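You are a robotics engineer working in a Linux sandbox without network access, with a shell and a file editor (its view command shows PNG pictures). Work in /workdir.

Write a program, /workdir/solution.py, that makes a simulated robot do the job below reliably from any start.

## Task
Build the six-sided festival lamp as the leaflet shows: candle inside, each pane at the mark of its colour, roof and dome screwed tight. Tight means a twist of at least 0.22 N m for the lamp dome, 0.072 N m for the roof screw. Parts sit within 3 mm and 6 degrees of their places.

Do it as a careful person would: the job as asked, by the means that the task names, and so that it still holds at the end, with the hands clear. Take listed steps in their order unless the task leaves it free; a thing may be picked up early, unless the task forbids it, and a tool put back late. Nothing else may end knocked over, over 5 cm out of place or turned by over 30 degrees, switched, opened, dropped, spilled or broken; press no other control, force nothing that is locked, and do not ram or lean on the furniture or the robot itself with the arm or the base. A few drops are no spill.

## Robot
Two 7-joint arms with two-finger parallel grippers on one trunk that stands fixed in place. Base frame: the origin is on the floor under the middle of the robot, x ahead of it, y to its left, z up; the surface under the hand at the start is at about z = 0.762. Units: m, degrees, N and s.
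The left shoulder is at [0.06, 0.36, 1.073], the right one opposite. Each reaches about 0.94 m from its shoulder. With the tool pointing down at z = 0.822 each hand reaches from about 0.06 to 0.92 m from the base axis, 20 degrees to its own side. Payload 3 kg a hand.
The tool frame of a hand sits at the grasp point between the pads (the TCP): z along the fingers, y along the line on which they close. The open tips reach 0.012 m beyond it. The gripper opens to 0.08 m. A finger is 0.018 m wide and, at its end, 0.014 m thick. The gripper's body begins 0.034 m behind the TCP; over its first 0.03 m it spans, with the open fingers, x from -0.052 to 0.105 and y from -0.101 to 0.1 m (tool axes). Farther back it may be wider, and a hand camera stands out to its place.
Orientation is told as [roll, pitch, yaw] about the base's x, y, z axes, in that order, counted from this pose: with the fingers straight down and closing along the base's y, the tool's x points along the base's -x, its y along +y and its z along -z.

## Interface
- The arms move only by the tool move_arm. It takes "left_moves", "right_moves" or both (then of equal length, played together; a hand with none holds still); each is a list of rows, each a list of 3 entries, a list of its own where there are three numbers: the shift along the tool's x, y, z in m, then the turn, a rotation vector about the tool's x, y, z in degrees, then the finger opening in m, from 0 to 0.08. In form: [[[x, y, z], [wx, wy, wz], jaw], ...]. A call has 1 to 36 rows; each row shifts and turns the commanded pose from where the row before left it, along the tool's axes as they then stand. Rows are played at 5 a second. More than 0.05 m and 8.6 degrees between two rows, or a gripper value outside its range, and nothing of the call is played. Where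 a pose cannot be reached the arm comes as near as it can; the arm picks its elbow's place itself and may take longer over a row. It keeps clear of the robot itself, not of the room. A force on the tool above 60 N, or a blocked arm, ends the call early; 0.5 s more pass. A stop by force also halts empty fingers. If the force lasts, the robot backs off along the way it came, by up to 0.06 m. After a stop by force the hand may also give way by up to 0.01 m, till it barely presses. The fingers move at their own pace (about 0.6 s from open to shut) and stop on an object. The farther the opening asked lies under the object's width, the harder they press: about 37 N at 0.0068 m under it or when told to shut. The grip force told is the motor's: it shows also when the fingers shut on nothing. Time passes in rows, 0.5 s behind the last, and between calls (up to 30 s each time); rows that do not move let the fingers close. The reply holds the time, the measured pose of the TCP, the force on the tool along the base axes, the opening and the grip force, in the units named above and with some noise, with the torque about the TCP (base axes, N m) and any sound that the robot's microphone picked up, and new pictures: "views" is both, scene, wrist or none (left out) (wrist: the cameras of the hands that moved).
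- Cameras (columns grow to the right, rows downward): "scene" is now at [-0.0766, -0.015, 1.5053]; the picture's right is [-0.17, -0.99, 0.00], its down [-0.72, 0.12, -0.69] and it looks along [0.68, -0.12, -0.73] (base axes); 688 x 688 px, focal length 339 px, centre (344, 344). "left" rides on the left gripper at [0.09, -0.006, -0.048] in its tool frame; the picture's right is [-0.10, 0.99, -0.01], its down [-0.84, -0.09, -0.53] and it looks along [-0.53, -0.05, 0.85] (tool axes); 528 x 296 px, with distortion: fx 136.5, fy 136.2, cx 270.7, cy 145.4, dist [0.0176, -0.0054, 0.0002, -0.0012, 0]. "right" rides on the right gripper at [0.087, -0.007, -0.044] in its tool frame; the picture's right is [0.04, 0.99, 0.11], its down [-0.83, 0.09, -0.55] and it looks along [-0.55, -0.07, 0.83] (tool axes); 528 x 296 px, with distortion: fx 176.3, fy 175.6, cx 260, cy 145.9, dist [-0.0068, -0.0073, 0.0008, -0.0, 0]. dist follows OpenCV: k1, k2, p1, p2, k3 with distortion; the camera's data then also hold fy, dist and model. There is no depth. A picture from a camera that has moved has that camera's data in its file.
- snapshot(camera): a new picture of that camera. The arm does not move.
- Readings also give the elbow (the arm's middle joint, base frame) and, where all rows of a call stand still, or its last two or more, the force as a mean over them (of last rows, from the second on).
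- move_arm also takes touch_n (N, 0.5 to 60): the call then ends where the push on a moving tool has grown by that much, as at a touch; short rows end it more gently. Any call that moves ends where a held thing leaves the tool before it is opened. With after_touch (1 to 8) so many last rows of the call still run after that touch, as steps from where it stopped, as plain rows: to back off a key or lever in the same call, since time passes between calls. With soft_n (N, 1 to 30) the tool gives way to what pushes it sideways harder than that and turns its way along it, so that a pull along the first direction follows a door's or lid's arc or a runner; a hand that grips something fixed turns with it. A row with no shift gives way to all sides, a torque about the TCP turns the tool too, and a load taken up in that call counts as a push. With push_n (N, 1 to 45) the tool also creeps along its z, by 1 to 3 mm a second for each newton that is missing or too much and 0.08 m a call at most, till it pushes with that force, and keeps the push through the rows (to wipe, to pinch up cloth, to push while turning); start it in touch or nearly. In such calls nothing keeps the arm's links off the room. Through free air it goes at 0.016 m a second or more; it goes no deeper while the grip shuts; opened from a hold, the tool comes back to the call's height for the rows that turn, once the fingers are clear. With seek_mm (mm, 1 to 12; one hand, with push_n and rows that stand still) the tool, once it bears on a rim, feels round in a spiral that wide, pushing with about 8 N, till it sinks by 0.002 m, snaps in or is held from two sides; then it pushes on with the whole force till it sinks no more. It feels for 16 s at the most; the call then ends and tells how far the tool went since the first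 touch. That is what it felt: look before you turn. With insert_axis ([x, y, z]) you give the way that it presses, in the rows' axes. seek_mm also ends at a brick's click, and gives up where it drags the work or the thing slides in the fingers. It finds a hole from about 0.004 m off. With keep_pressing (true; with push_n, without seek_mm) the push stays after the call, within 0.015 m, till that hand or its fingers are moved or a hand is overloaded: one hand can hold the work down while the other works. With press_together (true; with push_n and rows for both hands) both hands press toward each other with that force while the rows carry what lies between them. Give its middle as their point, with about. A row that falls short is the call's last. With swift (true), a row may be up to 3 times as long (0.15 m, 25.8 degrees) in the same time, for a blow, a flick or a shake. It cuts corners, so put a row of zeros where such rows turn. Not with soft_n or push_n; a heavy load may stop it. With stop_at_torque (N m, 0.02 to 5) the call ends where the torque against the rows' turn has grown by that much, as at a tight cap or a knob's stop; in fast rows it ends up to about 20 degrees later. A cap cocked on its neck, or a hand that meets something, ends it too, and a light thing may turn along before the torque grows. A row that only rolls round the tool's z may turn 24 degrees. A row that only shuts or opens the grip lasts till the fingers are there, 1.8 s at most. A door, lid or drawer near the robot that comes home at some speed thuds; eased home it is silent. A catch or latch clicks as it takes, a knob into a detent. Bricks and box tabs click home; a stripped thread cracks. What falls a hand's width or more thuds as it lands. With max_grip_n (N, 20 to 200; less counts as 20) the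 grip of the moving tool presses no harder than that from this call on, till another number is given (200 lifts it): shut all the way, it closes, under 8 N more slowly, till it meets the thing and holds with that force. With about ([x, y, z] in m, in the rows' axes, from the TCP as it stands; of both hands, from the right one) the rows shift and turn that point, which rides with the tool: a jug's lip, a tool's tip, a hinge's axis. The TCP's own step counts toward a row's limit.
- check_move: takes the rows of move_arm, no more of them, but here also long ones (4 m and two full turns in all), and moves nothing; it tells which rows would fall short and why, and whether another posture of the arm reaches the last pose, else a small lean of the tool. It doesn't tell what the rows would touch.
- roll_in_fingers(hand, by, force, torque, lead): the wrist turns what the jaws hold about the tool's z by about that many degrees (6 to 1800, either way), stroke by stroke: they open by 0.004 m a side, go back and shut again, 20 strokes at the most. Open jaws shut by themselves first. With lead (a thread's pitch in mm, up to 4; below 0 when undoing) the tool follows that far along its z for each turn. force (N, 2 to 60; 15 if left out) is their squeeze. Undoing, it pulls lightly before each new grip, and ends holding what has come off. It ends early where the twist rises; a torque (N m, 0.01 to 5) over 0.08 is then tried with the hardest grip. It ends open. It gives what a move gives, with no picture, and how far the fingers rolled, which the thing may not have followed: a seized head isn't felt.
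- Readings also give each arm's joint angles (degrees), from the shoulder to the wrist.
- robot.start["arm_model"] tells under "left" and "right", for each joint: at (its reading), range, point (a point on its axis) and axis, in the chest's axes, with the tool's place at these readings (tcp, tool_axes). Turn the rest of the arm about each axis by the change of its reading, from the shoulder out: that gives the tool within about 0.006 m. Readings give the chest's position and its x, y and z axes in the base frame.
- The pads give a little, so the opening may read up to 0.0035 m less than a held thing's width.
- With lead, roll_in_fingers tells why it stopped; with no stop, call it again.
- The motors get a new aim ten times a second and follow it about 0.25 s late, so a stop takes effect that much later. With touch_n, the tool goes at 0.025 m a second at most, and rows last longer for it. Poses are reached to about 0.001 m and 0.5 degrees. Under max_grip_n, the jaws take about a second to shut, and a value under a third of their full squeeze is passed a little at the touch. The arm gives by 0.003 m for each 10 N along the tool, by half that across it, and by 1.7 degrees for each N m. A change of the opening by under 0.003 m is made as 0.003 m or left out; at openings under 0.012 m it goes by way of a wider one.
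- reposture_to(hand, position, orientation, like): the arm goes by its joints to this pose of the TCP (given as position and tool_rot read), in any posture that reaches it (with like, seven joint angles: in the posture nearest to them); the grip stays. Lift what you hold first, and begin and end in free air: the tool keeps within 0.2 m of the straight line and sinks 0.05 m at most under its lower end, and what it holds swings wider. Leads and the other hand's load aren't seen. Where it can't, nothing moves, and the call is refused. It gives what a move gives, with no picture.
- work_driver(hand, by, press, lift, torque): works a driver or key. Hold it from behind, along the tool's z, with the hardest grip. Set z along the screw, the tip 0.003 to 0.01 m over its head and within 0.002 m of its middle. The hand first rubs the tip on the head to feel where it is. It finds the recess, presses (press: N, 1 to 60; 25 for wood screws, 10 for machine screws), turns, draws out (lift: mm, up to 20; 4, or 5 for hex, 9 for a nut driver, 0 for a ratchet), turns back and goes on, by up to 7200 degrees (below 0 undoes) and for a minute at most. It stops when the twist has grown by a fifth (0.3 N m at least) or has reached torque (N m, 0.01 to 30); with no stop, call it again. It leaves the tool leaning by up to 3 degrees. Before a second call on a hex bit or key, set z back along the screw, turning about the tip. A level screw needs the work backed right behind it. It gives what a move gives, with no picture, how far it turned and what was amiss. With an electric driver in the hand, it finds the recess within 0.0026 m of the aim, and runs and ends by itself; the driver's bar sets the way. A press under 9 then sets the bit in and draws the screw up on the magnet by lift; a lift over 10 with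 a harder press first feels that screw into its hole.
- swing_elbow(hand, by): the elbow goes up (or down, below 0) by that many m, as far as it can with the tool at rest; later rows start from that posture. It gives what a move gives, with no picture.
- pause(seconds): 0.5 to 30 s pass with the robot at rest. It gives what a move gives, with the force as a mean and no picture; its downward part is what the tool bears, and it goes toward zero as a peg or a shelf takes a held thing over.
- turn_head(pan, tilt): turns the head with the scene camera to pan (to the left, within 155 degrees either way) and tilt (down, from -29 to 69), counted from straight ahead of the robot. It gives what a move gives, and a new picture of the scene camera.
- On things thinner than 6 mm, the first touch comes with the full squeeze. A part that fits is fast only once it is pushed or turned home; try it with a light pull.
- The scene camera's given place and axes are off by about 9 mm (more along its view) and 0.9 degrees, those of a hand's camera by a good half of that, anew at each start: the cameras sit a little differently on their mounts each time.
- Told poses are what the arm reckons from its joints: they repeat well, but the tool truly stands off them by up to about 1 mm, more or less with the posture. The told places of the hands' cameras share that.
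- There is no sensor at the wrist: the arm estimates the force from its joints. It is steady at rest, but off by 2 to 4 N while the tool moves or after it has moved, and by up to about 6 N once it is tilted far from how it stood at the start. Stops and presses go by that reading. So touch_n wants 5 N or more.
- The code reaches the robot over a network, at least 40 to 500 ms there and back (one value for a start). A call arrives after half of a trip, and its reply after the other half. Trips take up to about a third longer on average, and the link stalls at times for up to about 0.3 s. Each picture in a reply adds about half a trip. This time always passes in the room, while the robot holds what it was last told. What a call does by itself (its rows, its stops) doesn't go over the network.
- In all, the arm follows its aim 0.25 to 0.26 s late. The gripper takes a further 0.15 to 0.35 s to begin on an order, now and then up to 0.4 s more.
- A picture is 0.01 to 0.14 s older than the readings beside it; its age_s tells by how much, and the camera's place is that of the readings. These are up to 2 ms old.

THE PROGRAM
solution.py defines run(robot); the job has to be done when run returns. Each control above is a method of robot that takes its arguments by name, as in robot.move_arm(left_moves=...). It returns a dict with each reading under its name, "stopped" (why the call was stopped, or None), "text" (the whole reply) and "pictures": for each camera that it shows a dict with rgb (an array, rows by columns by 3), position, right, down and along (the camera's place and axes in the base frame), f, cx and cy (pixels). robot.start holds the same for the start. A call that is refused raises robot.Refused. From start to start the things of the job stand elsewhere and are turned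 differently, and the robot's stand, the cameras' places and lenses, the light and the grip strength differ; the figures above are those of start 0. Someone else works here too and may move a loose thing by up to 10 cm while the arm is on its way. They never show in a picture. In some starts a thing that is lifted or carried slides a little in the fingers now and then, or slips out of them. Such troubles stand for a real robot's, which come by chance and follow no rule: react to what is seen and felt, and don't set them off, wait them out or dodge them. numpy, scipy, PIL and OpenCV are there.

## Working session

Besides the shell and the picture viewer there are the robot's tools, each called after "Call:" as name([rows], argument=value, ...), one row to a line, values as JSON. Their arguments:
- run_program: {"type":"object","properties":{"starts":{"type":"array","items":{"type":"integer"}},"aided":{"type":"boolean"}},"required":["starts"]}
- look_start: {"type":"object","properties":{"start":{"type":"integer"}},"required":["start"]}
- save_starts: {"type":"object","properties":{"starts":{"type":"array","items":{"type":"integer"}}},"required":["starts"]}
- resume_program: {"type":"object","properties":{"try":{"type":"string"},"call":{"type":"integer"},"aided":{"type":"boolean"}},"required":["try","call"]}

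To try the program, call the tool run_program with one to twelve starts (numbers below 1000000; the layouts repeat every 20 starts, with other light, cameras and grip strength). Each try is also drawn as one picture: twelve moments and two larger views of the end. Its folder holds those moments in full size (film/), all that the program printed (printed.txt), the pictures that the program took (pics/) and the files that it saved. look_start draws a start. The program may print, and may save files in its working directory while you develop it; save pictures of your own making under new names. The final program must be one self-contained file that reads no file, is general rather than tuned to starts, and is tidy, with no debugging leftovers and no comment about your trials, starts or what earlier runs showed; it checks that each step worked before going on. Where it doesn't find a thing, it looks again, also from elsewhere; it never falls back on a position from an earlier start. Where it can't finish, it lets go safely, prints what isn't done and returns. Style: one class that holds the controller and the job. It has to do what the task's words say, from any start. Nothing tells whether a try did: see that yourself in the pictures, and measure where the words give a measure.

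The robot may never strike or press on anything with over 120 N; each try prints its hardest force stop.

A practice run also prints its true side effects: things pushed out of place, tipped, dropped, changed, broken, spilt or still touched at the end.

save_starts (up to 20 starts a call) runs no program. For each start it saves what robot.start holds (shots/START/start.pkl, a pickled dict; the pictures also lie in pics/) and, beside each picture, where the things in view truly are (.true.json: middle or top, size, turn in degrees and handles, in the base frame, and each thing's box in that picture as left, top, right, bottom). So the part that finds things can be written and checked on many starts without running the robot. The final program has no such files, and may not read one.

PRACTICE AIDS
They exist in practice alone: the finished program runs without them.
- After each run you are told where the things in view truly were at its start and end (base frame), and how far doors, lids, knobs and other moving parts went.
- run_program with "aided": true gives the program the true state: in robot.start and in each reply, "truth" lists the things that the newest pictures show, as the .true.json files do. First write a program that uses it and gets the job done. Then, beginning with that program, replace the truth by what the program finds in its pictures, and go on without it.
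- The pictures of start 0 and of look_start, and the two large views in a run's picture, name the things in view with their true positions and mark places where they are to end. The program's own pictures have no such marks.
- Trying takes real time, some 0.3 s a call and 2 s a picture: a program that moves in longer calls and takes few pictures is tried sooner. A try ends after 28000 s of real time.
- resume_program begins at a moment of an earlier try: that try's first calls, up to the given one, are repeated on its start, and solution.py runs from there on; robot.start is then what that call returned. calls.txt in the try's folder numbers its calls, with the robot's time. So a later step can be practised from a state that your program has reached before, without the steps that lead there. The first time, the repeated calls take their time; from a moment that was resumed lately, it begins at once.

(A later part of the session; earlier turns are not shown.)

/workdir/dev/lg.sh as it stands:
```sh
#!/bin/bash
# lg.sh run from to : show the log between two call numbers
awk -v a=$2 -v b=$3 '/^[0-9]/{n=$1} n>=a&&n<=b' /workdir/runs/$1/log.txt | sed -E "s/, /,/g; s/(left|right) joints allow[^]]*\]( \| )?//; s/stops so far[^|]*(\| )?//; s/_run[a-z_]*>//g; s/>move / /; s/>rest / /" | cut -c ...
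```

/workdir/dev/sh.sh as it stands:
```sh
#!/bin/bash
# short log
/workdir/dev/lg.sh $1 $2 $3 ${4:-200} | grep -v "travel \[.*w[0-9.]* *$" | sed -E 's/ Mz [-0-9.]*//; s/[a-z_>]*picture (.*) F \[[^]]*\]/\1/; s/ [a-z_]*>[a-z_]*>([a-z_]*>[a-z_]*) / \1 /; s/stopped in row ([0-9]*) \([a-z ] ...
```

```bash
cd /workdir && cat src/70_handle.py src/80_job.py
```

```text
    # ------------------------------------------------------------ taking and putting

    def approach(self, hand, target, options, height, without=(), bias=0.0):
        """Hovers over the best of some tool poses, given in a target's axes, and measures target and load there.

        Returns the number of that pose, once the target is seen where it was taken to be.
        """
        for _ in range(4):
            before = target.pose
            best = self.choose(hand, before @ options, [target, *without], bias)
            place = before @ options[best]
            if self.room(hand, place[None], [target, *without])[0] < -1:
                raise RuntimeError(f"there is no room for the {hand} hand at the {target.name}")
            hover = pose(z=height) @ place if self.held(hand) else place @ pose(z=-height)
            views = [self.picture_beside(hand, hover)]
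            self.travel(hand, hover)
            views.append(self.picture(hand))
            for part in self.held(hand):
                self.gauge(part, views)
            self.track(target, views)
            if abs(carry(target.pose - before, target.shape.corners)).max() < 8:
                return best
        raise RuntimeError(f"the {target.name} doesn't stay where it was seen")

    def take(self, hand, part, options, height, width, bias, play=2.5):
        """Shuts the fingers on a part, in the best of some tool poses in its axes. Low down it creeps."""
        best = self.approach(hand, part, np.array(options), height, self.under(part), bias)
        grasp, opening = part.pose @ options[best], self.openings[hand]
        self.settle(hand, grasp @ pose(z=6 - height))
        low = grasp[2, 3] < carry(part.pose, part.shape.corners)[:, 2].min() + 34
        if self.move(hand, *[grasp @ pose(z=-0.7 * gap) for gap in range(12 * low, -1, -1)], stride=3, touch_n=6):
            self.lift(hand, 0.7)
        short = -(inv(grasp) @ self.tool(hand))[2, 3]
        if short < 8:
            self.grip(hand, 0, max_grip_n=part.force)
        if abs(self.jaw(hand) - width) > play:
            self.misses.append(grasp)
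            self.grip(hand, opening)
            self.move(hand, grasp @ pose(z=-height), stride=10)
            raise RuntimeError(f"the fingers missed the {part.name}")
        part.spot, part.pose, part.hand = part.pose, pose(z=short) @ inv(options[best]), hand

    def take_by_top(self, hand, part):
        self.openings[hand] = part.opening
        grasps = list(product(part.grasps, part.shifts))
        self.take(hand, part, [pose(z=part.height, yaw=yaw) @ pose(shift) @ DOWN for yaw, shift in grasps],
                  part.shape.top + 24 - part.height, part.width, [-abs(shift) / 20 for _, shift in grasps])

    def take_fallen(self, hand, part):
        """Takes a lying part across its width. Its foot is taken to be the end nearer to where it stood."""
        width = np.ptp(part.shape.corners[:, 0]) - 0.7
        self.openings[hand] = width + 11
        self.take(hand, part, part.holds, 45, width,
                  [-apart(part.pose @ hold @ pose(50), part.spot) / 400 for hold in part.holds])

    def lay_free(self, hand, screw):
        """Pinches a lying screw any way that there is room for, and lays it down where the roof stood."""
        self.openings[hand] = 21
        middle = pose(*carry(screw.pose, (0, 0, 8)))
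        lying, grasps = inv(middle) @ screw.pose, list(product(screw.grasps, screw.shifts))
        self.take(hand, screw, [inv(lying) @ pose(z=6.5, yaw=yaw) @ pose(shift) @ DOWN for yaw, shift in grasps],
                  40, 9, [-abs(shift) / 20 for _, shift in grasps], play=6)
        screw.source = self.tool(hand)
        self.lift(hand, 40, stride=12)
        places = np.array([pose(*self.roof.spot[:2, 3], self.board[2, 3] + 3, yaw) @ lying for yaw in screw.grasps])
        tools = places @ inv(screw.pose)
        best = self.choose(hand, tools, bias=self.merits(hand, places @ screw.holds, enough=3))
        self.travel(hand, pose(z=30) @ tools[best])
        self.lift(hand, -30, stride=0.7, touch_n=5)
        self.let_go(screw)
        screw.spot, screw.pose = screw.pose, None

    def hand_over(self, part):
        """The left hand offers a part that it holds across, and the right hand takes it by its top."""
        if part.pose[0, 2] > 0:
            part.pose = part.pose @ pose(z=part.shape.top, pitch=180)
        self.travel("left", pose(430, 60, self.board[2, 3] + 250, roll=45) @ inv(part.pose))
        self.gauge(part, [self.picture("left")])
        spot, held = part.spot, part.pose
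        part.pose, part.hand = self.where(part), None
        try:
            self.take_by_top("right", part)
        finally:
            part.spot = spot
            if not part.hand:
                part.pose, part.hand = held, "left"
        self.grip("left", 80)
        self.move("left", self.tool("left") @ pose(z=-80), stride=20)
        self.park("left")

    def pick(self, hand, part):
        """Takes a part and lifts it, unless a hand has it already. A long one that lies ends in the right hand."""
        self.locate(hand, part)
        long = part.shape.top > 60
        if not part.hand:
            hand = "left" if self.lies(part) and long else hand
            self.make_way(hand)
            (self.take_fallen if self.lies(part) else self.take_by_top)(hand, part)
            part.source = self.tool(hand)
            self.lift(hand, 75, stride=12)
        if self.lies(part) and long:
            self.hand_over(part)

    @staticmethod
    def lies(part):
        """Whether a part lies on its side, on the board or in the fingers."""
        return abs(part.pose[2, 2]) < 0.72

    def cramped(self, hand, part):
        """Whether a part has fallen where there is no room to take it across."""
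        return (not part.hand and self.lies(part)
                and self.room(hand, part.pose @ part.holds, [part, *self.stands, *self.under(part)]).max() < 0.8)

    def under(self, part):
        """The holder, if a part stands in it."""
        if part.pose is None or self.holder.pose is None:
            return []
        return [self.holder] * bool(self.off_holder(part, part.pose) < 0)

    def aim(self, part, target, seats, height):
        """Brings a held part over one of its possible seats, given in a target's axes. Returns that seat."""
        self.locate(OTHER[part.hand], target)
        self.make_way(part.hand)
        seats = np.array(seats)
        return seats[self.approach(part.hand, target, seats @ inv(part.pose), height, self.built())]

    def bring(self, part, place):
        self.settle(part.hand, place @ inv(part.pose), part.pose[:3, 3])

    def lower(self, part, goal, gap, step, tolerance=2.5):
        """Lowers a held part into its place; where it lands on a rim, it tries a step or two to each side."""
        rings = [lathe((step * ring, 0), sides=max(1, 6 * ring)) for ring in range(3)]
        for x, y, _ in np.vstack(rings):
            self.bring(part, pose(x, y, gap) @ goal)
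            self.lift(part.hand, -gap - 4, stride=1.5, touch_n=6)
            above = (self.where(part) - goal)[2, 3]
            if above < tolerance:
                return
            gap = above + 2.5
            self.lift(part.hand, 2.5)
        raise RuntimeError(f"the {part.name} doesn't go into its place")

    def let_go(self, part, seat=None):
        """Opens the fingers and draws them up and off a part. With a seat, the part now belongs to the lamp."""
        hand = part.hand
        part.pose, part.hand, part.seat = self.where(part), None, seat
        self.grip(hand, max(part.opening, self.jaw(hand) + 7))
        self.lift(hand, part.shape.top + 30 - part.height, stride=15)

    def seated(self, part, views):
        """Whether pictures show a part in its seat."""
        part.pose = self.frame.pose @ part.seat
        score, place = self.rate(part, views, part.pose, (1, 1, 1, 0.5, 0.5, 1))
        return score > 0.33 and abs(carry(place - part.pose, part.shape.core)).max() < 3

    def confirm(self, hand, part):
        """Makes sure that a part that was let go stands in its seat. One that clings to a pad is held again."""
        if not (self.seated(part, [self.picture_beside(hand, self.tool(hand))])
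                or self.seated(part, self.look_at_lamp(hand))):
            part.spot, part.pose, part.seat = part.pose, None, None
            self.grip(hand, 0)
            if self.jaw(hand) > 1.5:
                part.pose, part.hand = inv(pose(z=part.height) @ DOWN), hand
            raise RuntimeError(f"the {part.name} isn't in its seat")

    def put_back(self, part):
        """Sets a held part down where it was taken."""
        self.travel(part.hand, pose(z=120) @ part.source)
        self.move(part.hand, part.source, stride=2, touch_n=6)
        self.let_go(part)

    # ------------------------------------------------------------ the job

    def fit_candle(self):
        self.pick("right", self.candle)
        seat = self.aim(self.candle, self.frame, [pose(z=BASE_TOP, yaw=yaw) for yaw in range(0, 360, 30)], 122)
        goal = self.frame.pose @ seat
        self.bring(self.candle, pose(z=115) @ goal)
        self.lower(self.candle, goal, 14, 1.3)
        self.let_go(self.candle, seat)
        self.confirm("right", self.candle)

    def plan_pane(self):
        """The next side, the pane of its colour for it and the hand, so that no arm has to stretch.

        The sides go in the leaflet's order, but a fallen pane waits while there is no room to take it.
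        """
        def strain(pane, side, hand):
            ends = pose(z=130) @ self.where(pane), self.board @ SIDES[side] @ pose(SLOT_RADIUS, z=235)
            return (max(EASY_STRETCH, *(self.stretch(hand, pose(*end[:3, 3]) @ DOWN) for end in ends))
                    - EASY_STRETCH + 2 - SIDE[hand]) ** 3

        panes = [pane for pane in self.panes if pane.seat is None]
        for pane in panes:
            self.locate("left", pane)
        free = [pane for pane in panes if not self.cramped("left", pane)]
        panes = [pane for pane in panes if pane.hand] or free or panes
        tone = next(pane.tone for side in self.empty for pane in panes if pane.tone == self.marks[side])
        sides = [side for side in self.empty if self.marks[side] == tone]
        pane = min(permutations(pane for pane in panes if pane.tone == tone),
                   key=lambda order: sum(min(strain(*pair, hand) for hand in SIDE) for pair in zip(order, sides)))[0]
        return sides[0], pane, min(SIDE, key=lambda hand: strain(pane, sides[0], hand))

    def fit_pane(self):
        side, pane, hand = self.plan_pane()
        self.pick(hand, pane)
        hand = pane.hand
        seats = [SIDES[side] @ pose(SLOT_RADIUS, 0, BASE_TOP, yaw) for yaw in (90, 270)]
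        seat = self.aim(pane, self.frame, seats, 120)
        try:
            self.thread(pane, seat @ pose(*next(pane.nudges)))
        except RuntimeError:
            self.lift(hand, self.frame.pose[2, 3] + 230 - self.tool(hand)[2, 3], stride=8)
            raise
        self.let_go(pane, seat)
        self.confirm(hand, pane)
        self.empty.remove(side)

    def thread(self, pane, seat):
        """Slides a pane down its grooves: tilted, a corner first against a post without insert, then upright."""
        hand, mouth = pane.hand, self.frame.pose @ seat @ pose(z=POST_TOP - BASE_TOP)
        way = min((way for way in (1, -1) if abs(carry(seat, (25 * way, 0, 0))[1]) < 50),
                  key=lambda way: self.stretch(hand, mouth @ pose(30 * way) @ inv(pane.pose)))
        corner = np.array([25.5 * way, 0, 0])

        def leaning(offset, depth, tilt):
            return mouth @ pose(offset * way, 0, -depth) @ turn((0, tilt * way, 0), corner) @ inv(pane.pose)

        def reached(depth):
            x, _, z = carry(inv(mouth) @ self.where(pane), corner) - corner
            if -z < depth:
                raise RuntimeError(f"the {pane.name} catches {-z:.0f} mm down its grooves")
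            return x * way

        self.settle(hand, leaning(-5.5, -5, 7), carry(pane.pose, corner))
        self.move(hand, leaning(-5.5, 3, 7), stride=3, touch_n=6)
        reached(1.3)
        self.move(hand, leaning(1.5, 3, 7), stride=1, touch_n=6)
        self.lift(hand, -5.5, stride=1, touch_n=8)
        offset = reached(6)
        self.move(hand, *[leaning(offset, 8.5, tilt) for tilt in (5, 3, 1, 0)], touch_n=8)
        for push in (0.5, 1.2, 1.9, 2.6):
            if not self.move(hand, *[leaning(offset + push, depth, 0) for depth in (9.5, 20)], stride=2, touch_n=8):
                break
        offset = reached(18) - 0.3
        self.move(hand, leaning(offset, 98, 0), stride=5, touch_n=10)
        reached(95)
        self.move(hand, leaning(offset, 111, 0), stride=2, touch_n=8)
        reached(POST_TOP - BASE_TOP - 2.5)

    def inspect(self):
        """Looks at all that is in the frame, before the roof hides it."""
        views = self.look_at_lamp("right")
        for part in self.built():
            if not self.seated(part, views):
                raise RuntimeError(f"the {part.name} isn't in its seat")

    def fit_roof(self):
        self.pick("right", self.roof)
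        seat = self.aim(self.roof, self.frame, [pose(z=ROOF_SEAT, yaw=yaw) for yaw in (0, 180)], 30)
        self.lower(self.roof, self.frame.pose @ seat, 11, 1.0)
        self.let_go(self.roof, seat)
        self.confirm("right", self.roof)

    def stand_screw(self, hand, screw):
        """Stands a screw in a free hole of the roof, unless it is there already, and returns that seat.

        One that lay on its side goes in from the front right.
        """
        free = [post @ pose(z=POST_TOP - 1) for post in SCREW_POSTS
                if all(apart(post, part.seat) > 1 for part in self.built())]
        for seat in free:
            if norm(carry(self.frame.pose @ seat - screw.pose, (0, 0, SCREW.top))) < 3:
                return seat
        if self.cramped(hand, screw):
            self.lay_free(hand, screw)
        self.pick(hand, screw)
        seat, yaws = (free[-1], (140, 150, 165, 180)) if self.lies(screw) else (free[0], range(0, 360, 30))
        hole = self.aim(screw, self.roof, [inv(self.roof.seat) @ seat @ pose(yaw=yaw) for yaw in yaws], 22)
        self.lower(screw, self.roof.pose @ hole, 9, 1.0)
        self.let_go(screw)
        return seat

    def start_screw(self, screw):
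        """Gives a screw its first turn with the fingers, and tries it with a light pull."""
        hand = "right"
        for each in self.screws:
            self.locate(hand, each)
        seat = self.stand_screw(hand, screw)
        goal = self.frame.pose @ seat
        grasp = pose(*carry(goal, (0, 0, 21)), 45) @ DOWN
        self.openings[hand] = screw.opening
        self.travel(hand, pose(z=24) @ grasp)
        self.settle(hand, grasp)
        self.call("roll_in_fingers", hand=hand, by=360, force=15, lead=0.8)
        self.grip(hand, 0, max_grip_n=screw.force)
        screw.pose, screw.hand = inv(grasp) @ goal, hand
        if not self.lift(hand, 3, stride=0.5, touch_n=4):
            self.lift(hand, 20, stride=5)
            raise RuntimeError("the screw's thread didn't take")
        self.let_go(screw, seat)

    def drive_screw(self, screw):
        hand = "right"
        self.pick(hand, self.driver)
        head = inv(self.roof.seat) @ screw.seat @ pose(z=13)
        seat = self.aim(self.driver, self.roof, [head @ pose(yaw=yaw) for yaw in range(0, 360, 30)], 16)
        self.bring(self.driver, self.roof.pose @ seat @ pose(z=5))
        stopped = self.call("work_driver", hand=hand, by=7200, press=12, lift=4)
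        tip = (inv(self.frame.pose) @ self.where(self.driver))[2, 3]
        self.lift(hand, 25, stride=4)
        if "twist" not in (stopped or "") or tip > 128.5:
            raise RuntimeError("the screw isn't tight yet")

    def return_driver(self):
        if not self.driver.hand:
            self.pick("right", self.driver)
        seat = self.aim(self.driver, self.block, [pose(z=6, yaw=heading(inv(self.block.pose) @ self.driver.spot))], 80)
        goal = self.block.pose @ seat
        self.lower(self.driver, goal, 70, 2.0, 4)
        self.let_go(self.driver)

    def fit_dome(self):
        self.pick("right", self.dome)
        seat = self.aim(self.dome, self.roof, [pose(z=14, yaw=yaw) for yaw in range(0, 360, 30)], 38)
        self.lower(self.dome, self.roof.pose @ seat, 26, 1.2)

    def twist_dome(self):
        """Twists the dome on degree by degree, pressing so that the lamp stays put. Returns the twist that it bore."""
        def torque():
            return self.reply["right_ft_torque"][2]

        self.rest("right", 3)
        free = torque()
        self.grip("right", 0, max_grip_n=200)
        self.rest("right", 8, push_n=25)
        for _ in range(30):
            self.call("move_arm", right_moves=[[[0, 0, 0], [0, 0, step], 0] for step in (1, 0, 0, 0, 0, 0)], push_n=25)
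            if torque() - free > 0.45:
                break
        borne = torque()
        self.grip("right", self.dome.opening)
        return borne - torque()

    def tighten_dome(self):
        """Rolls the dome down its thread, then twists it tight."""
        hand, dome = "right", self.dome
        self.openings[hand] = dome.opening
        if not dome.hand:
            self.travel(hand, pose(*carry(dome.pose, (0, 0, dome.height + 40)), 45) @ DOWN)
            self.lift(hand, -40, stride=3, touch_n=6)
        dome.pose, dome.hand = self.roof.pose @ pose(z=10), None
        stops = (self.call("roll_in_fingers", hand=hand, by=1080, force=20, lead=1.25, torque=0.15) for _ in range(4))
        tight = "twist" in next(filter(None, stops), "") and any(self.twist_dome() > 0.36 for _ in range(3))
        self.lift(hand, 50, stride=15)
        if not tight:
            raise RuntimeError("the dome isn't tight yet")

    def check_dome(self):
        """Looks whether the dome has come all the way down on the roof."""
        views = self.look_around("right", self.dome.pose[:3, 3], 200)
        self.track(self.roof, views)
        score, place = max((self.rate(self.dome, views, self.roof.pose @ pose(z=11, yaw=yaw), (1, 1, 2, 1, 1, 8))
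                            for yaw in (0, 10, 20)), key=itemgetter(0))
        if score < 0.3 or (inv(self.roof.pose) @ place)[2, 3] > 12.5 or lean(place) > 4:
            raise RuntimeError("the dome doesn't sit on the roof")

    def withdraw(self, hand):
        """Puts back what a hand still holds, and takes it clear."""
        for part in self.held(hand):
            self.put_back(part)
        self.park(hand)

    def steps(self):
        return [("finding the parts", self.survey), ("the candle", self.fit_candle),
                *[(f"pane {number + 1}", self.fit_pane) for number in range(6)],
                ("checking the frame", self.inspect), ("the roof", self.fit_roof),
                *[(f"{verb} screw {number}", step, screw)
                  for verb, step in (("starting", self.start_screw), ("tightening", self.drive_screw))
                  for number, screw in enumerate(self.screws, 1)],
                ("putting the screwdriver back", self.return_driver),
                ("the dome", self.fit_dome), ("tightening the dome", self.tighten_dome),
                ("checking the dome", self.check_dome)]

    def attempt(self, name, step, *arguments):
        for _ in range(8):
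            try:
                step(*arguments)
                return True
            except (RuntimeError, self.robot.Refused) as trouble:
                print(f"Trouble with {name}: {trouble}")
        return False

    def build(self):
        steps = self.steps()
        while steps and self.attempt(*steps[0]):
            steps.pop(0)
        for hand in ("right", "left"):
            self.attempt(f"clearing the {hand} hand", self.withdraw, hand)
        print("Not done: " + ", ".join(step[0] for step in steps) if steps else "The lamp is built.")


def run(robot):
    LampBuilder(robot).build()
```

```bash
cd /workdir; ls runs/052_start85 | head -50; grep -n "===\|Trouble" runs/052_start85/printed.txt | cut -c1-160
```

```text
calls.txt
film
film.png
log.txt
pics
printed.txt
rec.pkl
solution.py
state0.pkl
state1.pkl
state10.pkl
state11.pkl
state12.pkl
state13.pkl
state14.pkl
state15.pkl
state16.pkl
state17.pkl
state2.pkl
state3.pkl
state4.pkl
state5.pkl
state6.pkl
state7.pkl
state8.pkl
state9.pkl
1:[410] Trouble with the dome: the roof isn't where it was seen
```

```bash
cd /workdir && cat src/50_move.py src/60_look.py
```

```text
    # ------------------------------------------------------------ moving

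    def jaw(self, hand):
        return 1000 * self.reply[hand + "_grip_width"]

    def held(self, hand):
        return [part for part in self.parts if part.hand == hand]

    def where(self, part):
        return self.tool(part.hand) @ part.pose if part.hand else part.pose

    def call(self, control, **arguments):
        """Works one of the robot's controls and makes sure that what was held still is."""
        self.note(getattr(self.robot, control)(**arguments))
        for part in self.parts:
            if part.hand and self.jaw(part.hand) < 1.5:
                part.spot, part.pose, part.hand = self.where(part), None, None
                raise RuntimeError(f"the {part.name} slipped out of the fingers")
        return self.reply["stopped"]

    def rest(self, hand, rows=1, **options):
        return self.call("move_arm", **{hand + "_moves": [[[0] * 3, [0] * 3, self.openings[hand] / 1000]] * rows},
                         **options)

    def grip(self, hand, opening, **options):
        self.openings[hand] = opening
        self.rest(hand, **options)

    def move(self, hand, *places, stride=45.0, **options):
        """Takes the tool through poses along straight lines. Returns whether a touch ended the move."""
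        rows, here = [], self.tool(hand)
        for place in places:
            shift, spin = (place - here)[:3, 3], rotvec(inv(here) @ place)
            count = int(max(norm(shift) / stride, norm(spin) / 8.4)) + 1
            rows += [[(shift @ (here @ turn(spin * k / count))[:3, :3] / count / 1000).tolist(),
                      (spin / count).tolist(), self.openings[hand] / 1000] for k in range(count)]
            here = place
        for first in range(0, len(rows), 36):
            stopped = self.call("move_arm", **{hand + "_moves": rows[first:first + 36]}, **options)
            if stopped and "touch_n" not in options:
                raise RuntimeError(f"the {hand} arm was stopped: {stopped}")
            if stopped:
                return True
        return False

    def lift(self, hand, height, **options):
        return self.move(hand, pose(z=height) @ self.tool(hand), **options)

    def settle(self, hand, place, point=(0, 0, 0)):
        """Goes to a pose, and corrects until a point that rides with the tool is where it should be."""
        self.move(hand, place, stride=15)
        for _ in range(3):
            miss = carry(place, point) - carry(self.tool(hand), point)
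            if norm(miss * (1, 1, 0.3)) < 0.5:
                return
            if norm(miss) > 8:
                raise RuntimeError(f"the {hand} hand falls short")
            self.move(hand, pose(*0.7 * miss) @ self.tool(hand))

    def room(self, hand, places, without=()):
        """For each tool pose: the free room about the hand and its load, as a multiple of what they need."""
        half = self.openings[hand] / 2
        spans = [((-10.5, -half - 15), (10.5, half + 15, 12), 4), ((-9.5, -half - 26), (9.5, half + 26, -8), 4),
                 (PALM[0, :2], PALM[-1], 12)]
        for part in self.held(hand):
            corners = carry(part.pose, part.shape.corners)
            spans.append((corners.min(0)[:2], corners.max(0), 6))
        things = [carry(part.pose, np.r_[part.shape.corners, part.shape.points]) for part in self.parts
                  if part.pose is not None and not part.hand and not any(part is other for other in without)]
        points = carry(inv(places), np.vstack([carry(self.board, LEAFLET), *things]))
        above = (carry(places, PALM)[..., 2].min(1) - self.board[2, 3] - STAND_TOP) / 12
        return np.min([above] + [np.maximum((low - points[..., :2]).max(2), (points - high).max(2)).min(1) / need
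                                 for low, high, need in spans], axis=0)

    def winding(self, hand, place):
        """How far the wrist would be turned from the middle of its range at a tool pose."""
        wrist = SIDE[hand] * (self.reply[hand + "_joint angles"][6] - WRIST_MIDDLE)
        return (wrist + heading(place) - heading(self.tool(hand)) + 180) % 360 - 180

    @staticmethod
    def stretch(hand, place):
        """How far the sixth joint is from the shoulder at a tool pose."""
        x, y, z = carry(inv(place), SHOULDER * (1, SIDE[hand], 1))
        return np.hypot(np.hypot(x, y) - WRIST_ASIDE, z + WRIST_BEHIND)

    def within_reach(self, hand, place):
        """A tool pose, shifted level toward the shoulder or away from it as far as the arm's length asks."""
        inward, stretch = unit((SHOULDER * (1, SIDE[hand], 1) - place[:3, 3])[:2]), self.stretch(hand, place)
        return pose(*1.1 * (stretch - np.clip(stretch, LEAST_STRETCH, FULL_STRETCH)) * inward) @ place

    def route(self, hand, place):
        """The way to a pose: up, across above all that stands in between, and down. A wide swing is made upright."""
        here = self.tool(hand)
        shift, swing = (place - here)[:2, 3], self.winding(hand, place) - self.winding(hand, here)
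        leans = np.array([rotvec(pose(yaw=-heading(end)) @ end @ DOWN) for end in (here, place)])
        height = max(here[2, 3], place[2, 3], self.board[2, 3] + (POST_TOP + 30) * (norm(shift) > 100))
        level = [pose(*here[:2, 3] + share * shift, height, heading(here) + share * swing)
                 @ turn(np.power((1 - share, share), 1 + (swing / 90) ** 2) @ leans) @ DOWN
                 for share in np.linspace(0, 1, 31)]
        for rise in range(0, 400, 10):
            way = np.array([self.within_reach(hand, pose(z=rise) @ step) for step in level])
            if self.room(hand, way).min() > 2:
                break
        return [*way[::5 if norm(leans) > 20 else 15], place]

    def travel(self, hand, place):
        """Goes to a pose by the route; where there is little room, it feels its way down."""
        way = self.route(hand, place)
        if self.room(hand, place[None])[0] > 1.5:
            self.move(hand, *way)
        else:
            self.move(hand, *way[:-1])
            if self.move(hand, place, stride=4, touch_n=7):
                self.move(hand, way[-2], stride=10)
                raise RuntimeError(f"something is in the {hand} hand's way")
        if norm(carry(self.tool(hand) - place, PALM), axis=1).max() > 25:
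            raise RuntimeError(f"the {hand} hand doesn't get there")

    def reachable(self, hand, place):
        way = [self.tool(hand), *self.route(hand, place)]
        rows = [[(step[:3, 3] / 1000).tolist(), rotvec(step).tolist(), self.openings[hand] / 1000]
                for step in inv(way[:-1]) @ way[1:]]
        return "fall short" not in self.robot.check_move(**{hand + "_moves": rows})["text"]

    def merits(self, hand, places, without=(), enough=1):
        """Rates tool poses by the room about them, by how easy they are on the arm, and by earlier misses."""
        strains = [(self.winding(hand, place) / 200) ** 4
                   + (max(0, self.stretch(hand, place) - EASY_STRETCH) + lean(place @ DOWN)) / 200
                   + sum(abs(carry(place - miss, PALM)).max() < 15 for miss in self.misses) / 2 for place in places]
        return np.minimum(self.room(hand, places, without), enough) - strains

    def choose(self, hand, places, without=(), bias=0.0):
        """Of tool poses that would all do, the number of the best one in reach."""
        for best in np.argsort(-self.merits(hand, places, without) - bias)[:16]:
            if self.reachable(hand, places[best]):
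                return best
        raise RuntimeError(f"the {hand} hand doesn't reach")

    def wound(self, hand):
        """How far an upper arm has turned from its easy posture."""
        return abs(self.reply[hand + "_joint angles"][2])

    def park(self, hand):
        """Takes a hand up and out to its side, and its arm to an easy posture if a way there is found."""
        place = pose(594, 668 * SIDE[hand], 1164, -20 * SIDE[hand]) @ DOWN
        if norm((place - self.tool(hand))[:3, 3]) > 50:
            self.travel(hand, place)
        with suppress(self.robot.Refused):
            if self.wound(hand) > 30:
                self.call("swing_elbow", hand=hand, by=0.2)
                self.call("reposture_to", hand=hand, position=(place[:3, 3] / 1000).tolist(),
                          orientation=[0, 0, -20 * SIDE[hand]], like=PARKED_JOINTS)

    def make_way(self, hand):
        """Parks the other hand, and this one too if its arm has wound itself up."""
        self.park(OTHER[hand])
        if self.wound(hand) > 85:
            self.park(hand)

    # ------------------------------------------------------------ looking about

    def picture(self, hand):
        self.rest(hand, views="wrist")
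        return next(view for view in self.views if view.name == hand)

    def picture_from(self, hand, place):
        """A picture from a tool pose, or from as near to it as reach and room allow."""
        while self.room(hand, self.within_reach(hand, place)[None])[0] < 2:
            place = pose(z=10) @ place
        self.travel(hand, self.within_reach(hand, place))
        return self.picture(hand)

    def picture_beside(self, hand, place):
        """A picture from a little round to the freer side of a tool pose, drawn back to see past the load."""
        back = sum(part.bulk for part in self.held(hand))
        sides = np.array([place @ pose(0, 20 * way, -15, 40 * way) @ pose(-back) for way in (1, -1)])
        return self.picture_from(hand, sides[self.merits(hand, sides, enough=2).argmax()])

    def look_around(self, hand, point, distance, yaws=(0, 80, 160)):
        """Pictures of a point from several sides."""
        places = [pose(yaw=-SIDE[hand] * yaw) @ DOWN for yaw in yaws]
        aim = carry(self.cameras[hand].mount, (0, 0, distance))
        return [self.picture_from(hand, pose(*point - carry(place, aim)) @ place) for place in places]

    def look_at_lamp(self, hand):
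        """Pictures of the lamp from several sides, from which the frame is measured anew."""
        self.make_way(hand)
        self.locate(hand, self.frame)
        views = self.look_around(hand, carry(self.frame.pose, (0, 0, 60)), 250, (130, 60, -10))
        self.track(self.frame, views)
        return views

    def scan(self, part, views, spot, reach, fallen=False):
        """Searches pictures for a part that stands, or lies, within reach of a spot. Returns a score and pose."""
        steps = np.arange(-reach, reach + 1, part.grid * (1.6 if fallen else 1))
        origin = pose(*spot[:2, 3], self.board[2, 3], heading(self.board))
        if part.seat is not None:
            poses = spread_out(origin, steps, steps, [0], self.frame.turns, [part.seat])
        elif fallen:
            rests = [toppled(part.shape, *angles) for angles in part.falls]
            poses = spread_out(origin, steps, steps, 2 * np.array(part.levels), range(0, 360, 12), rests)
        else:
            poses = spread_out(origin, steps, steps, part.levels, part.turns)
        spots = carry(inv(self.board), poses[:, :3, 3])[:, :2]
        poses[(abs(spots - BOARD_MIDDLE) > BOARD_HALF).any(1), 2, 3] -= BOARD_THICKNESS
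        if part.shape is SCREW:
            poses[norm(spots, axis=1) < 80, 2, 3] += ROOF_SEAT + 10 if fallen else POST_TOP - 1
        before_leaflet = spots[:, 0] < max(LEAFLET[0, 0], spots[:, 0].min() + 10)
        return self.search(part, views, poses[before_leaflet], part.fallen_slack if fallen else part.slack)

    def locate(self, hand, part):
        """If a part's place isn't known, looks around where it was last, then from other places over the board.

        It has to show from two sides, and what is doubtful gets a closer look.
        """
        def ground(spot):
            on_roof = self.roof.seat is not None and apart(spot, self.board) < 80
            return np.r_[spot[:2, 3], self.board[2, 3] + 20 + ROOF_SEAT * on_roof]

        def guesses(views, spot, reach):
            found = [self.scan(part, views, spot, reach, fallen) for fallen in sorted({False, bool(part.falls)})]
            return [(score * (sum(self.tone_score(part, [view], place[None])[0] > 0.1 for view in views) > 1), place)
                    for score, place in found]

        if part.pose is not None:
            return
        self.make_way(hand)
        spots = [self.board @ pose(x, y) for x in (-130, 40) for y in range(-360, 361, 180)]
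        for spot in [part.spot] + sorted(spots, key=lambda spot: apart(spot, part.spot))[:4]:
            far = self.look_around(hand, ground(spot), part.distance)
            found = guesses(far, spot, 80 + part.distance / 4)
            for score, place in sorted(found, key=itemgetter(0), reverse=True):
                if -0.13 < score - part.least < 0.17:
                    middle = place @ pose(z=part.shape.top / 2)
                    close = self.look_around(hand, ground(middle), 0.65 * part.distance, (120, 40, -40))
                    found = guesses(far + close, middle, 10 * part.grid)
                if self.accept(part, *found, head_start=1 if part.shape is SCREW else 1.15):
                    return
        raise RuntimeError(f"the {part.name} is nowhere to be seen")

    def track(self, part, views):
        """Measures a part anew, where it stood or else nearby. What is built goes along with its part."""
        fallen = lean(part.pose) > 12
        slack = BUILT_SLACK if part.seat is not None else part.fallen_slack if fallen else part.slack
        stayed, here = self.rate(part, views, part.pose, slack)
        moved, there = self.scan(part, views, part.pose, 110, fallen)
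        moved -= 0.1 * (apart(there, part.pose) > 2.5 * part.grid)
        found = self.accept(part, (1.15 * stayed, here), (moved, there), head_start=1)
        if found and part.seat is None:
            found = self.rate(part, views[-1:], part.pose, BUILT_SLACK)[0] > 0.7 * part.least
        if not found:
            part.spot, part.pose = part.pose, None
            raise RuntimeError(f"the {part.name} isn't where it was seen")
        if part.seat is not None:
            lamp = part.pose @ inv(part.seat)
            for other in self.built():
                other.pose = lamp @ other.seat

    def gauge(self, part, views):
        """Measures how a part sits in the fingers: as it was taken, or slid down and turned between the pads."""
        pivot = 0, 0, np.clip(carry(part.pose, part.shape.corners)[:, 2].min(), 0, 10)
        slides = spread_out(pose(), [0], [0], part.grid * np.arange(-2, 9) / 2,
                            rests=[turn((0, tilt, 0), pivot) for tilt in range(-24, 25, 2)])
        # A thin part is seen end-on, so its distance from the camera is best left as it was taken.
        slack = 0.1 if self.jaw(part.hand) < 10 else 1.5, 0.4, 1.5, 0.4, 1, 1.5
        slid = self.search(part, views, slides @ part.pose, slack, 3)
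        self.accept(part, self.rate(part, views, part.pose, slack), slid)

    def built(self):
        return [part for part in self.parts if part.seat is not None]

    def find_frame(self):
        """Finds the frame roughly with the head camera; between looks, the hands get out of the way."""
        poses = spread_out(pose(), np.arange(350, 800, 6), np.arange(-350, 300, 6), np.arange(670, 900, 30),
                           self.frame.turns)
        for pan in (0, -15, 15, None):
            views = [view for view in self.views if view.name == "scene"]
            if views and self.accept(self.frame, self.search(self.frame, views, poses, (30, 30, 30, 0.1, 0.1, 8), 16)):
                self.board = self.frame.pose
                return
            if pan is not None:
                for hand in SIDE:
                    self.move(hand, pose(450, 430 * SIDE[hand], max(1150, self.tool(hand)[2, 3])) @ DOWN)
                self.call("turn_head", pan=pan, tilt=47)
        raise RuntimeError("the frame is nowhere to be seen")

    def calibrate(self, hand, close, far):
        """Finds how a hand's camera sits and its colour cast from the fingers, then refines both it and the frame."""
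        camera = self.cameras[hand]
        shifts = spread_out(pose(), *[np.arange(-20, 21, 2.0)] * 3)
        scores = sum(self.edge_score(finger, [view], shifts @ finger.pose, 0.7)
                     + 0.3 * self.tone_score(finger, [view], shifts @ finger.pose)
                     for view in close + far for finger in self.fingers(view.jaw))
        self.remount(camera, np.r_[-shifts[scores.argmax(), :3, 3], 0, 0, 0])
        poses = spread_out(self.frame.pose, *[np.arange(-44, 45, 4)] * 3, range(-8, 9, 4))
        self.frame.pose = poses[self.edge_score(self.frame, close, poses, 3).argmax()].astype(float)
        for views in (close, close, close + far):
            score = self.fit(self.frame, views, (20, 20, 20, 0.05, 0.05, 5), camera=camera)
        if score < self.frame.least:
            raise RuntimeError(f"the {hand} camera doesn't see the frame well")
        self.board = self.frame.pose
        backs = [carry(view.tool @ finger.pose, box([9], [11.5], (-2, 1, 4)))
                 for view in close for finger in self.fingers(view.jaw)]
        grey = np.median(np.vstack([self.sample(view.image, self.project(view, points)[0])
                                    for view, points in zip(np.repeat(close, 2), backs)]), axis=0)
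        camera.white = grey / grey.mean()

    def read_marks(self, views):
        """The colour of the mark at each side of the frame."""
        tones = [pane.tone for pane in self.panes]
        votes = np.zeros((6, 6))
        for view, (number, side) in product(views, enumerate(SIDES)):
            points = carry(self.frame.pose @ side, box((68, 71), range(-12, 13, 6), [BASE_TOP]))
            _, rows, columns, _ = self.pixels_of(view, points[self.in_sight(view, points + (0, 0, 1))])
            votes[number] += [self.tone_map(view, tone)[rows, columns].sum() for tone in tones]
        sides, choices = linear_sum_assignment(-votes)
        if (votes[sides, choices] < np.maximum(votes.max(1) / 2, 3)).any():
            raise RuntimeError("the marks' colours are unclear")
        return [tones[choice] for choice in choices]

    def survey(self):
        """Finds the frame, its marks and the loose parts, and sets up the hands' cameras."""
        self.find_frame()
        loose = {"right": [self.driver, self.block, self.candle, self.roof, self.dome, self.holder], "left": self.panes}
        of_frame = []
        for hand in SIDE:
            self.make_way(hand)
            self.openings[hand] = 80
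            far = self.look_around(hand, carry(self.board, (-20, 220 * SIDE[hand], 50)), 340)
            self.openings[hand] = 40
            close = self.look_around(hand, carry(self.board, (0, 0, 60)), 250, (160, 90, 20, -50))
            self.calibrate(hand, close, far)
            of_frame += close
            for part in loose[hand]:
                part.spot, part.pose = self.board @ pose(-20, 250 * SIDE[hand]), None
            for part in loose[hand]:
                self.accept(part, self.scan(part, far, part.spot, 190))
                self.locate(hand, part)
        for stand in self.stands:
            self.accept(stand, self.scan(stand, far, self.board @ pose(-20, 250), 160))
        self.marks = self.read_marks(of_frame)
        for screw in self.screws:
            screw.spot = self.holder.pose
```

```bash
cd /workdir && grep -n "===\|Trouble" runs/052_start85/log.txt | cut -c1-160; dev/sh.sh 052_start85 335 420 170 | grep -v "^[0-9]* t[0-9]* [rl] \[" | head -90
```

```text
1:=== 0 finding the parts (call 0)
54:=== 1 the candle (call 32)
77:=== 2 pane 1 (call 53)
114:=== 3 pane 2 (call 88)
145:=== 4 pane 3 (call 117)
174:=== 5 pane 4 (call 144)
205:=== 6 pane 5 (call 173)
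233:=== 7 pane 6 (call 199)
261:=== 8 checking the frame (call 225)
270:=== 9 the roof (call 232)
297:=== 10 starting screw 1 (call 257)
349:=== 11 starting screw 2 (call 305)
385:=== 12 tightening screw 1 (call 339)
406:=== 13 tightening screw 2 (call 358)
416:=== 14 putting the screwdriver back (call 366)
442:=== 15 the dome (call 389)
465:!!! Trouble with the dome: the roof isn't where it was seen
504:=== 16 tightening the dome (call 446)
526:=== 17 checking the dome (call 467)
335 t680 r start_screw [492.4,-124.6,929.5] [0.2,0.6,44.3] F [1.4,0.8,0.1] w15.2  fingers rolled: 360.0 | strokes: 4
336 t682 r start_screw>grip [492.4,-124.6,929.5] [0.3,0.7,44.3] F [1.7,0.7,0.3] w7.8  
337 t684 r start_screw>lift>lift [492.2,-124.8,929.5] [0.2,0.6,44.3] F [0.7,0.0,-0.9] w7.8  r7 TOUCH
338 t685 r start_screw>let_go>grip [492.2,-124.8,929.6] [0.2,0.6,44.3] F [0.7,0.8,-0.9] w14.8  
339 t686 r lift>lift [492.4,-124.4,954.0] [0.2,0.6,44.3] F [1.4,0.4,0.4] w14.8  
=== 12 tightening screw 1 (call 339)
    search screwdriver  True [1.0,0.87] [577.9,-389.1,795.0,0.5,-0.6,3.3] 
345 t695 r take>settle [575.4,-391.5,1031.9] [-0.2,-0.3,93.4] F [1.2,-0.1,0.2] w69.8  
346 t698 r take_by_top>take [575.7,-391.3,993.3] [-0.8,-0.7,93.4] F [0.8,0.6,0.5] w69.8  
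347 t700 r take>grip [575.7,-391.3,993.3] [-0.8,-0.7,93.5] F [0.8,0.6,0.6] w42.0  
348 t702 r lift>lift [575.3,-391.7,1067.5] [-0.8,-0.7,93.4] F [1.5,1.1,-1.4] w42.0  
    search screwdriver HELD True [0.72,0.72] [0.4,-0.1,197.8,179.7,0.0,-89.9] 
    search roof  True [0.8,0.7] [488.3,-60.0,904.8,0.1,0.1,-176.9] 
354 t712 r drive_screw>bring>settle [484.2,5.9,1124.9] [-0.1,-0.6,33.0] F [0.7,1.5,-2.8] w42.0  
355 t712 r drive_screw>bring>settle [483.0,6.2,1125.6] [-0.1,-0.6,33.0] F [0.7,1.7,-2.1] w42.0  
356 t713 r drive_screw>bring>settle [483.0,5.1,1126.3] [-0.1,-0.6,33.0] F [1.7,1.3,-1.9] w42.0  
357 t734 r drive_screw [482.2,5.6,1114.1] [-0.6,-1.1,34.1] F [1.5,0.3,-3.3] w41.8  heard: click | turned: 0.0 | stopped: the twist has grown
358 t736 r drive_screw>lift>lift [482.3,5.7,1140.3] [-0.6,-1.1,33.9] F [-0.6,0.0,-2.8] w42.0  
=== 13 tightening screw 2 (call 358)
    search screwdriver HELD True [0.86,0.86] [0.2,0.3,197.4,179.9,-0.1,-89.9] 
    search roof  True [0.66,0.59] [488.4,-60.7,905.1,0.1,0.1,-176.9] 
364 t744 r drive_screw>bring>settle [493.0,-126.0,1125.2] [0.2,0.1,93.6] F [0.5,0.4,-1.1] w42.0  
365 t769 r drive_screw [491.8,-125.7,1114.0] [-0.4,-0.4,94.9] F [1.4,0.8,-2.4] w41.8  heard: click | turned: 0.0 | stopped: the twist has grown
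366 t771 r drive_screw>lift>lift [491.5,-125.5,1140.0] [-0.5,-0.4,94.7] F [0.6,-0.2,-2.9] w42.0  
=== 14 putting the screwdriver back (call 366)
    search screwdriver HELD True [0.82,0.82] [0.2,-0.1,197.6,179.9,0.0,-89.9] 
    search tool block  True [0.43,0.7] [578.9,-408.3,789.6,0.0,0.0,13.0] 
    search screwdriver HELD True [0.83,0.83] [-0.0,-0.2,197.6,180.0,0.1,-89.8] 
    search tool block  True [0.86,0.75] [578.9,-408.4,789.7,0.0,0.0,12.9] 
377 t787 r bring>settle [578.5,-408.1,1063.4] [0.2,0.2,102.7] F [2.3,1.7,-0.9] w42.0  
378 t787 r bring>settle [579.9,-407.2,1063.0] [0.2,0.1,102.7] F [1.2,1.4,-1.0] w42.0  
379 t788 r bring>settle [578.6,-408.2,1063.5] [0.1,0.1,102.7] F [2.1,0.8,-2.3] w42.0  
380 t792 r lift>lift [579.2,-407.7,1046.2] [0.1,-0.1,102.7] F [1.6,1.0,-1.8] w42.0  r15 TOUCH
381 t792 r lift>lift [579.1,-408.1,1049.1] [0.0,-0.2,102.7] F [0.5,1.7,-1.8] w42.0  
382 t793 r bring>settle [580.5,-408.9,1049.2] [0.4,-0.5,102.7] F [0.1,3.1,0.0] w41.8  
383 t794 r bring>settle [582.4,-409.6,1048.9] [0.3,-0.1,102.6] F [1.2,2.7,-0.7] w42.0  
384 t795 r bring>settle [582.3,-409.4,1049.0] [0.2,0.0,102.7] F [1.0,2.0,-1.0] w42.0  
385 t796 r bring>settle [581.5,-408.3,1048.1] [0.2,0.3,102.7] F [1.1,0.3,-1.5] w42.0  
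386 t804 r lift>lift [581.2,-407.9,994.5] [0.3,0.3,102.7] F [0.5,-0.1,-1.7] w42.0  
387 t805 r lift>lift [581.3,-407.9,993.1] [0.3,0.3,102.7] F [0.7,0.2,0.5] w42.0  r4 TOUCH
388 t806 r return_driver>let_go>grip [581.3,-407.8,993.1] [0.3,0.3,102.7] F [1.0,0.4,0.5] w70.0  
389 t808 r lift>lift [580.8,-408.8,1044.2] [0.3,0.3,102.7] F [1.9,-0.1,0.8] w70.0  
=== 15 the dome (call 389)
    search dome  True [0.07,0.47] [530.4,-319.5,790.1,0.0,0.0,27.8] 
    search dome  True [0.82,0.68] [530.8,-319.6,790.0,0.0,0.0,29.9] 
401 t836 r take>settle [531.1,-319.5,879.1] [0.1,0.4,-45.1] F [1.6,0.9,-0.3] w45.0  
402 t839 r take_by_top>take [531.8,-320.2,849.7] [0.0,0.4,-45.1] F [3.5,-1.3,0.3] w45.0  r12 TOUCH
403 t840 r lift>lift [531.9,-320.2,850.1] [0.0,0.3,-45.1] F [3.8,-2.1,-0.9] w45.0  
404 t841 r take>grip [531.4,-319.8,850.7] [0.0,0.4,-45.0] F [1.5,-1.9,2.6] w25.4  
405 t843 r lift>lift [530.4,-319.1,924.7] [-0.2,-0.4,-45.0] F [1.5,-0.3,-1.4] w25.4  
    search dome HELD True [0.59,0.6] [0.6,-0.3,63.4,179.6,-0.1,108.2] 
    search roof  False [0.15,0.17] [488.4,-60.7,905.1,0.1,0.1,-176.9] 
!!! Trouble with the dome: the roof isn't where it was seen
    search roof  True [0.64] [441.2,-167.7,904.9,0.0,-0.0,-170.2] 
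419 t878 l make_way>park [594.9,667.1,1163.3] [-0.3,0.0,-20.3] F [0.4,2.1,-1.1] w22.0  left hand out of reach,approached as far as the arm can: row 1
420 t880 l make_way>park [594.2,667.5,1163.6] [0.0,0.0,-20.2] F [0.9,0.8,-0.8] w22.0  
```

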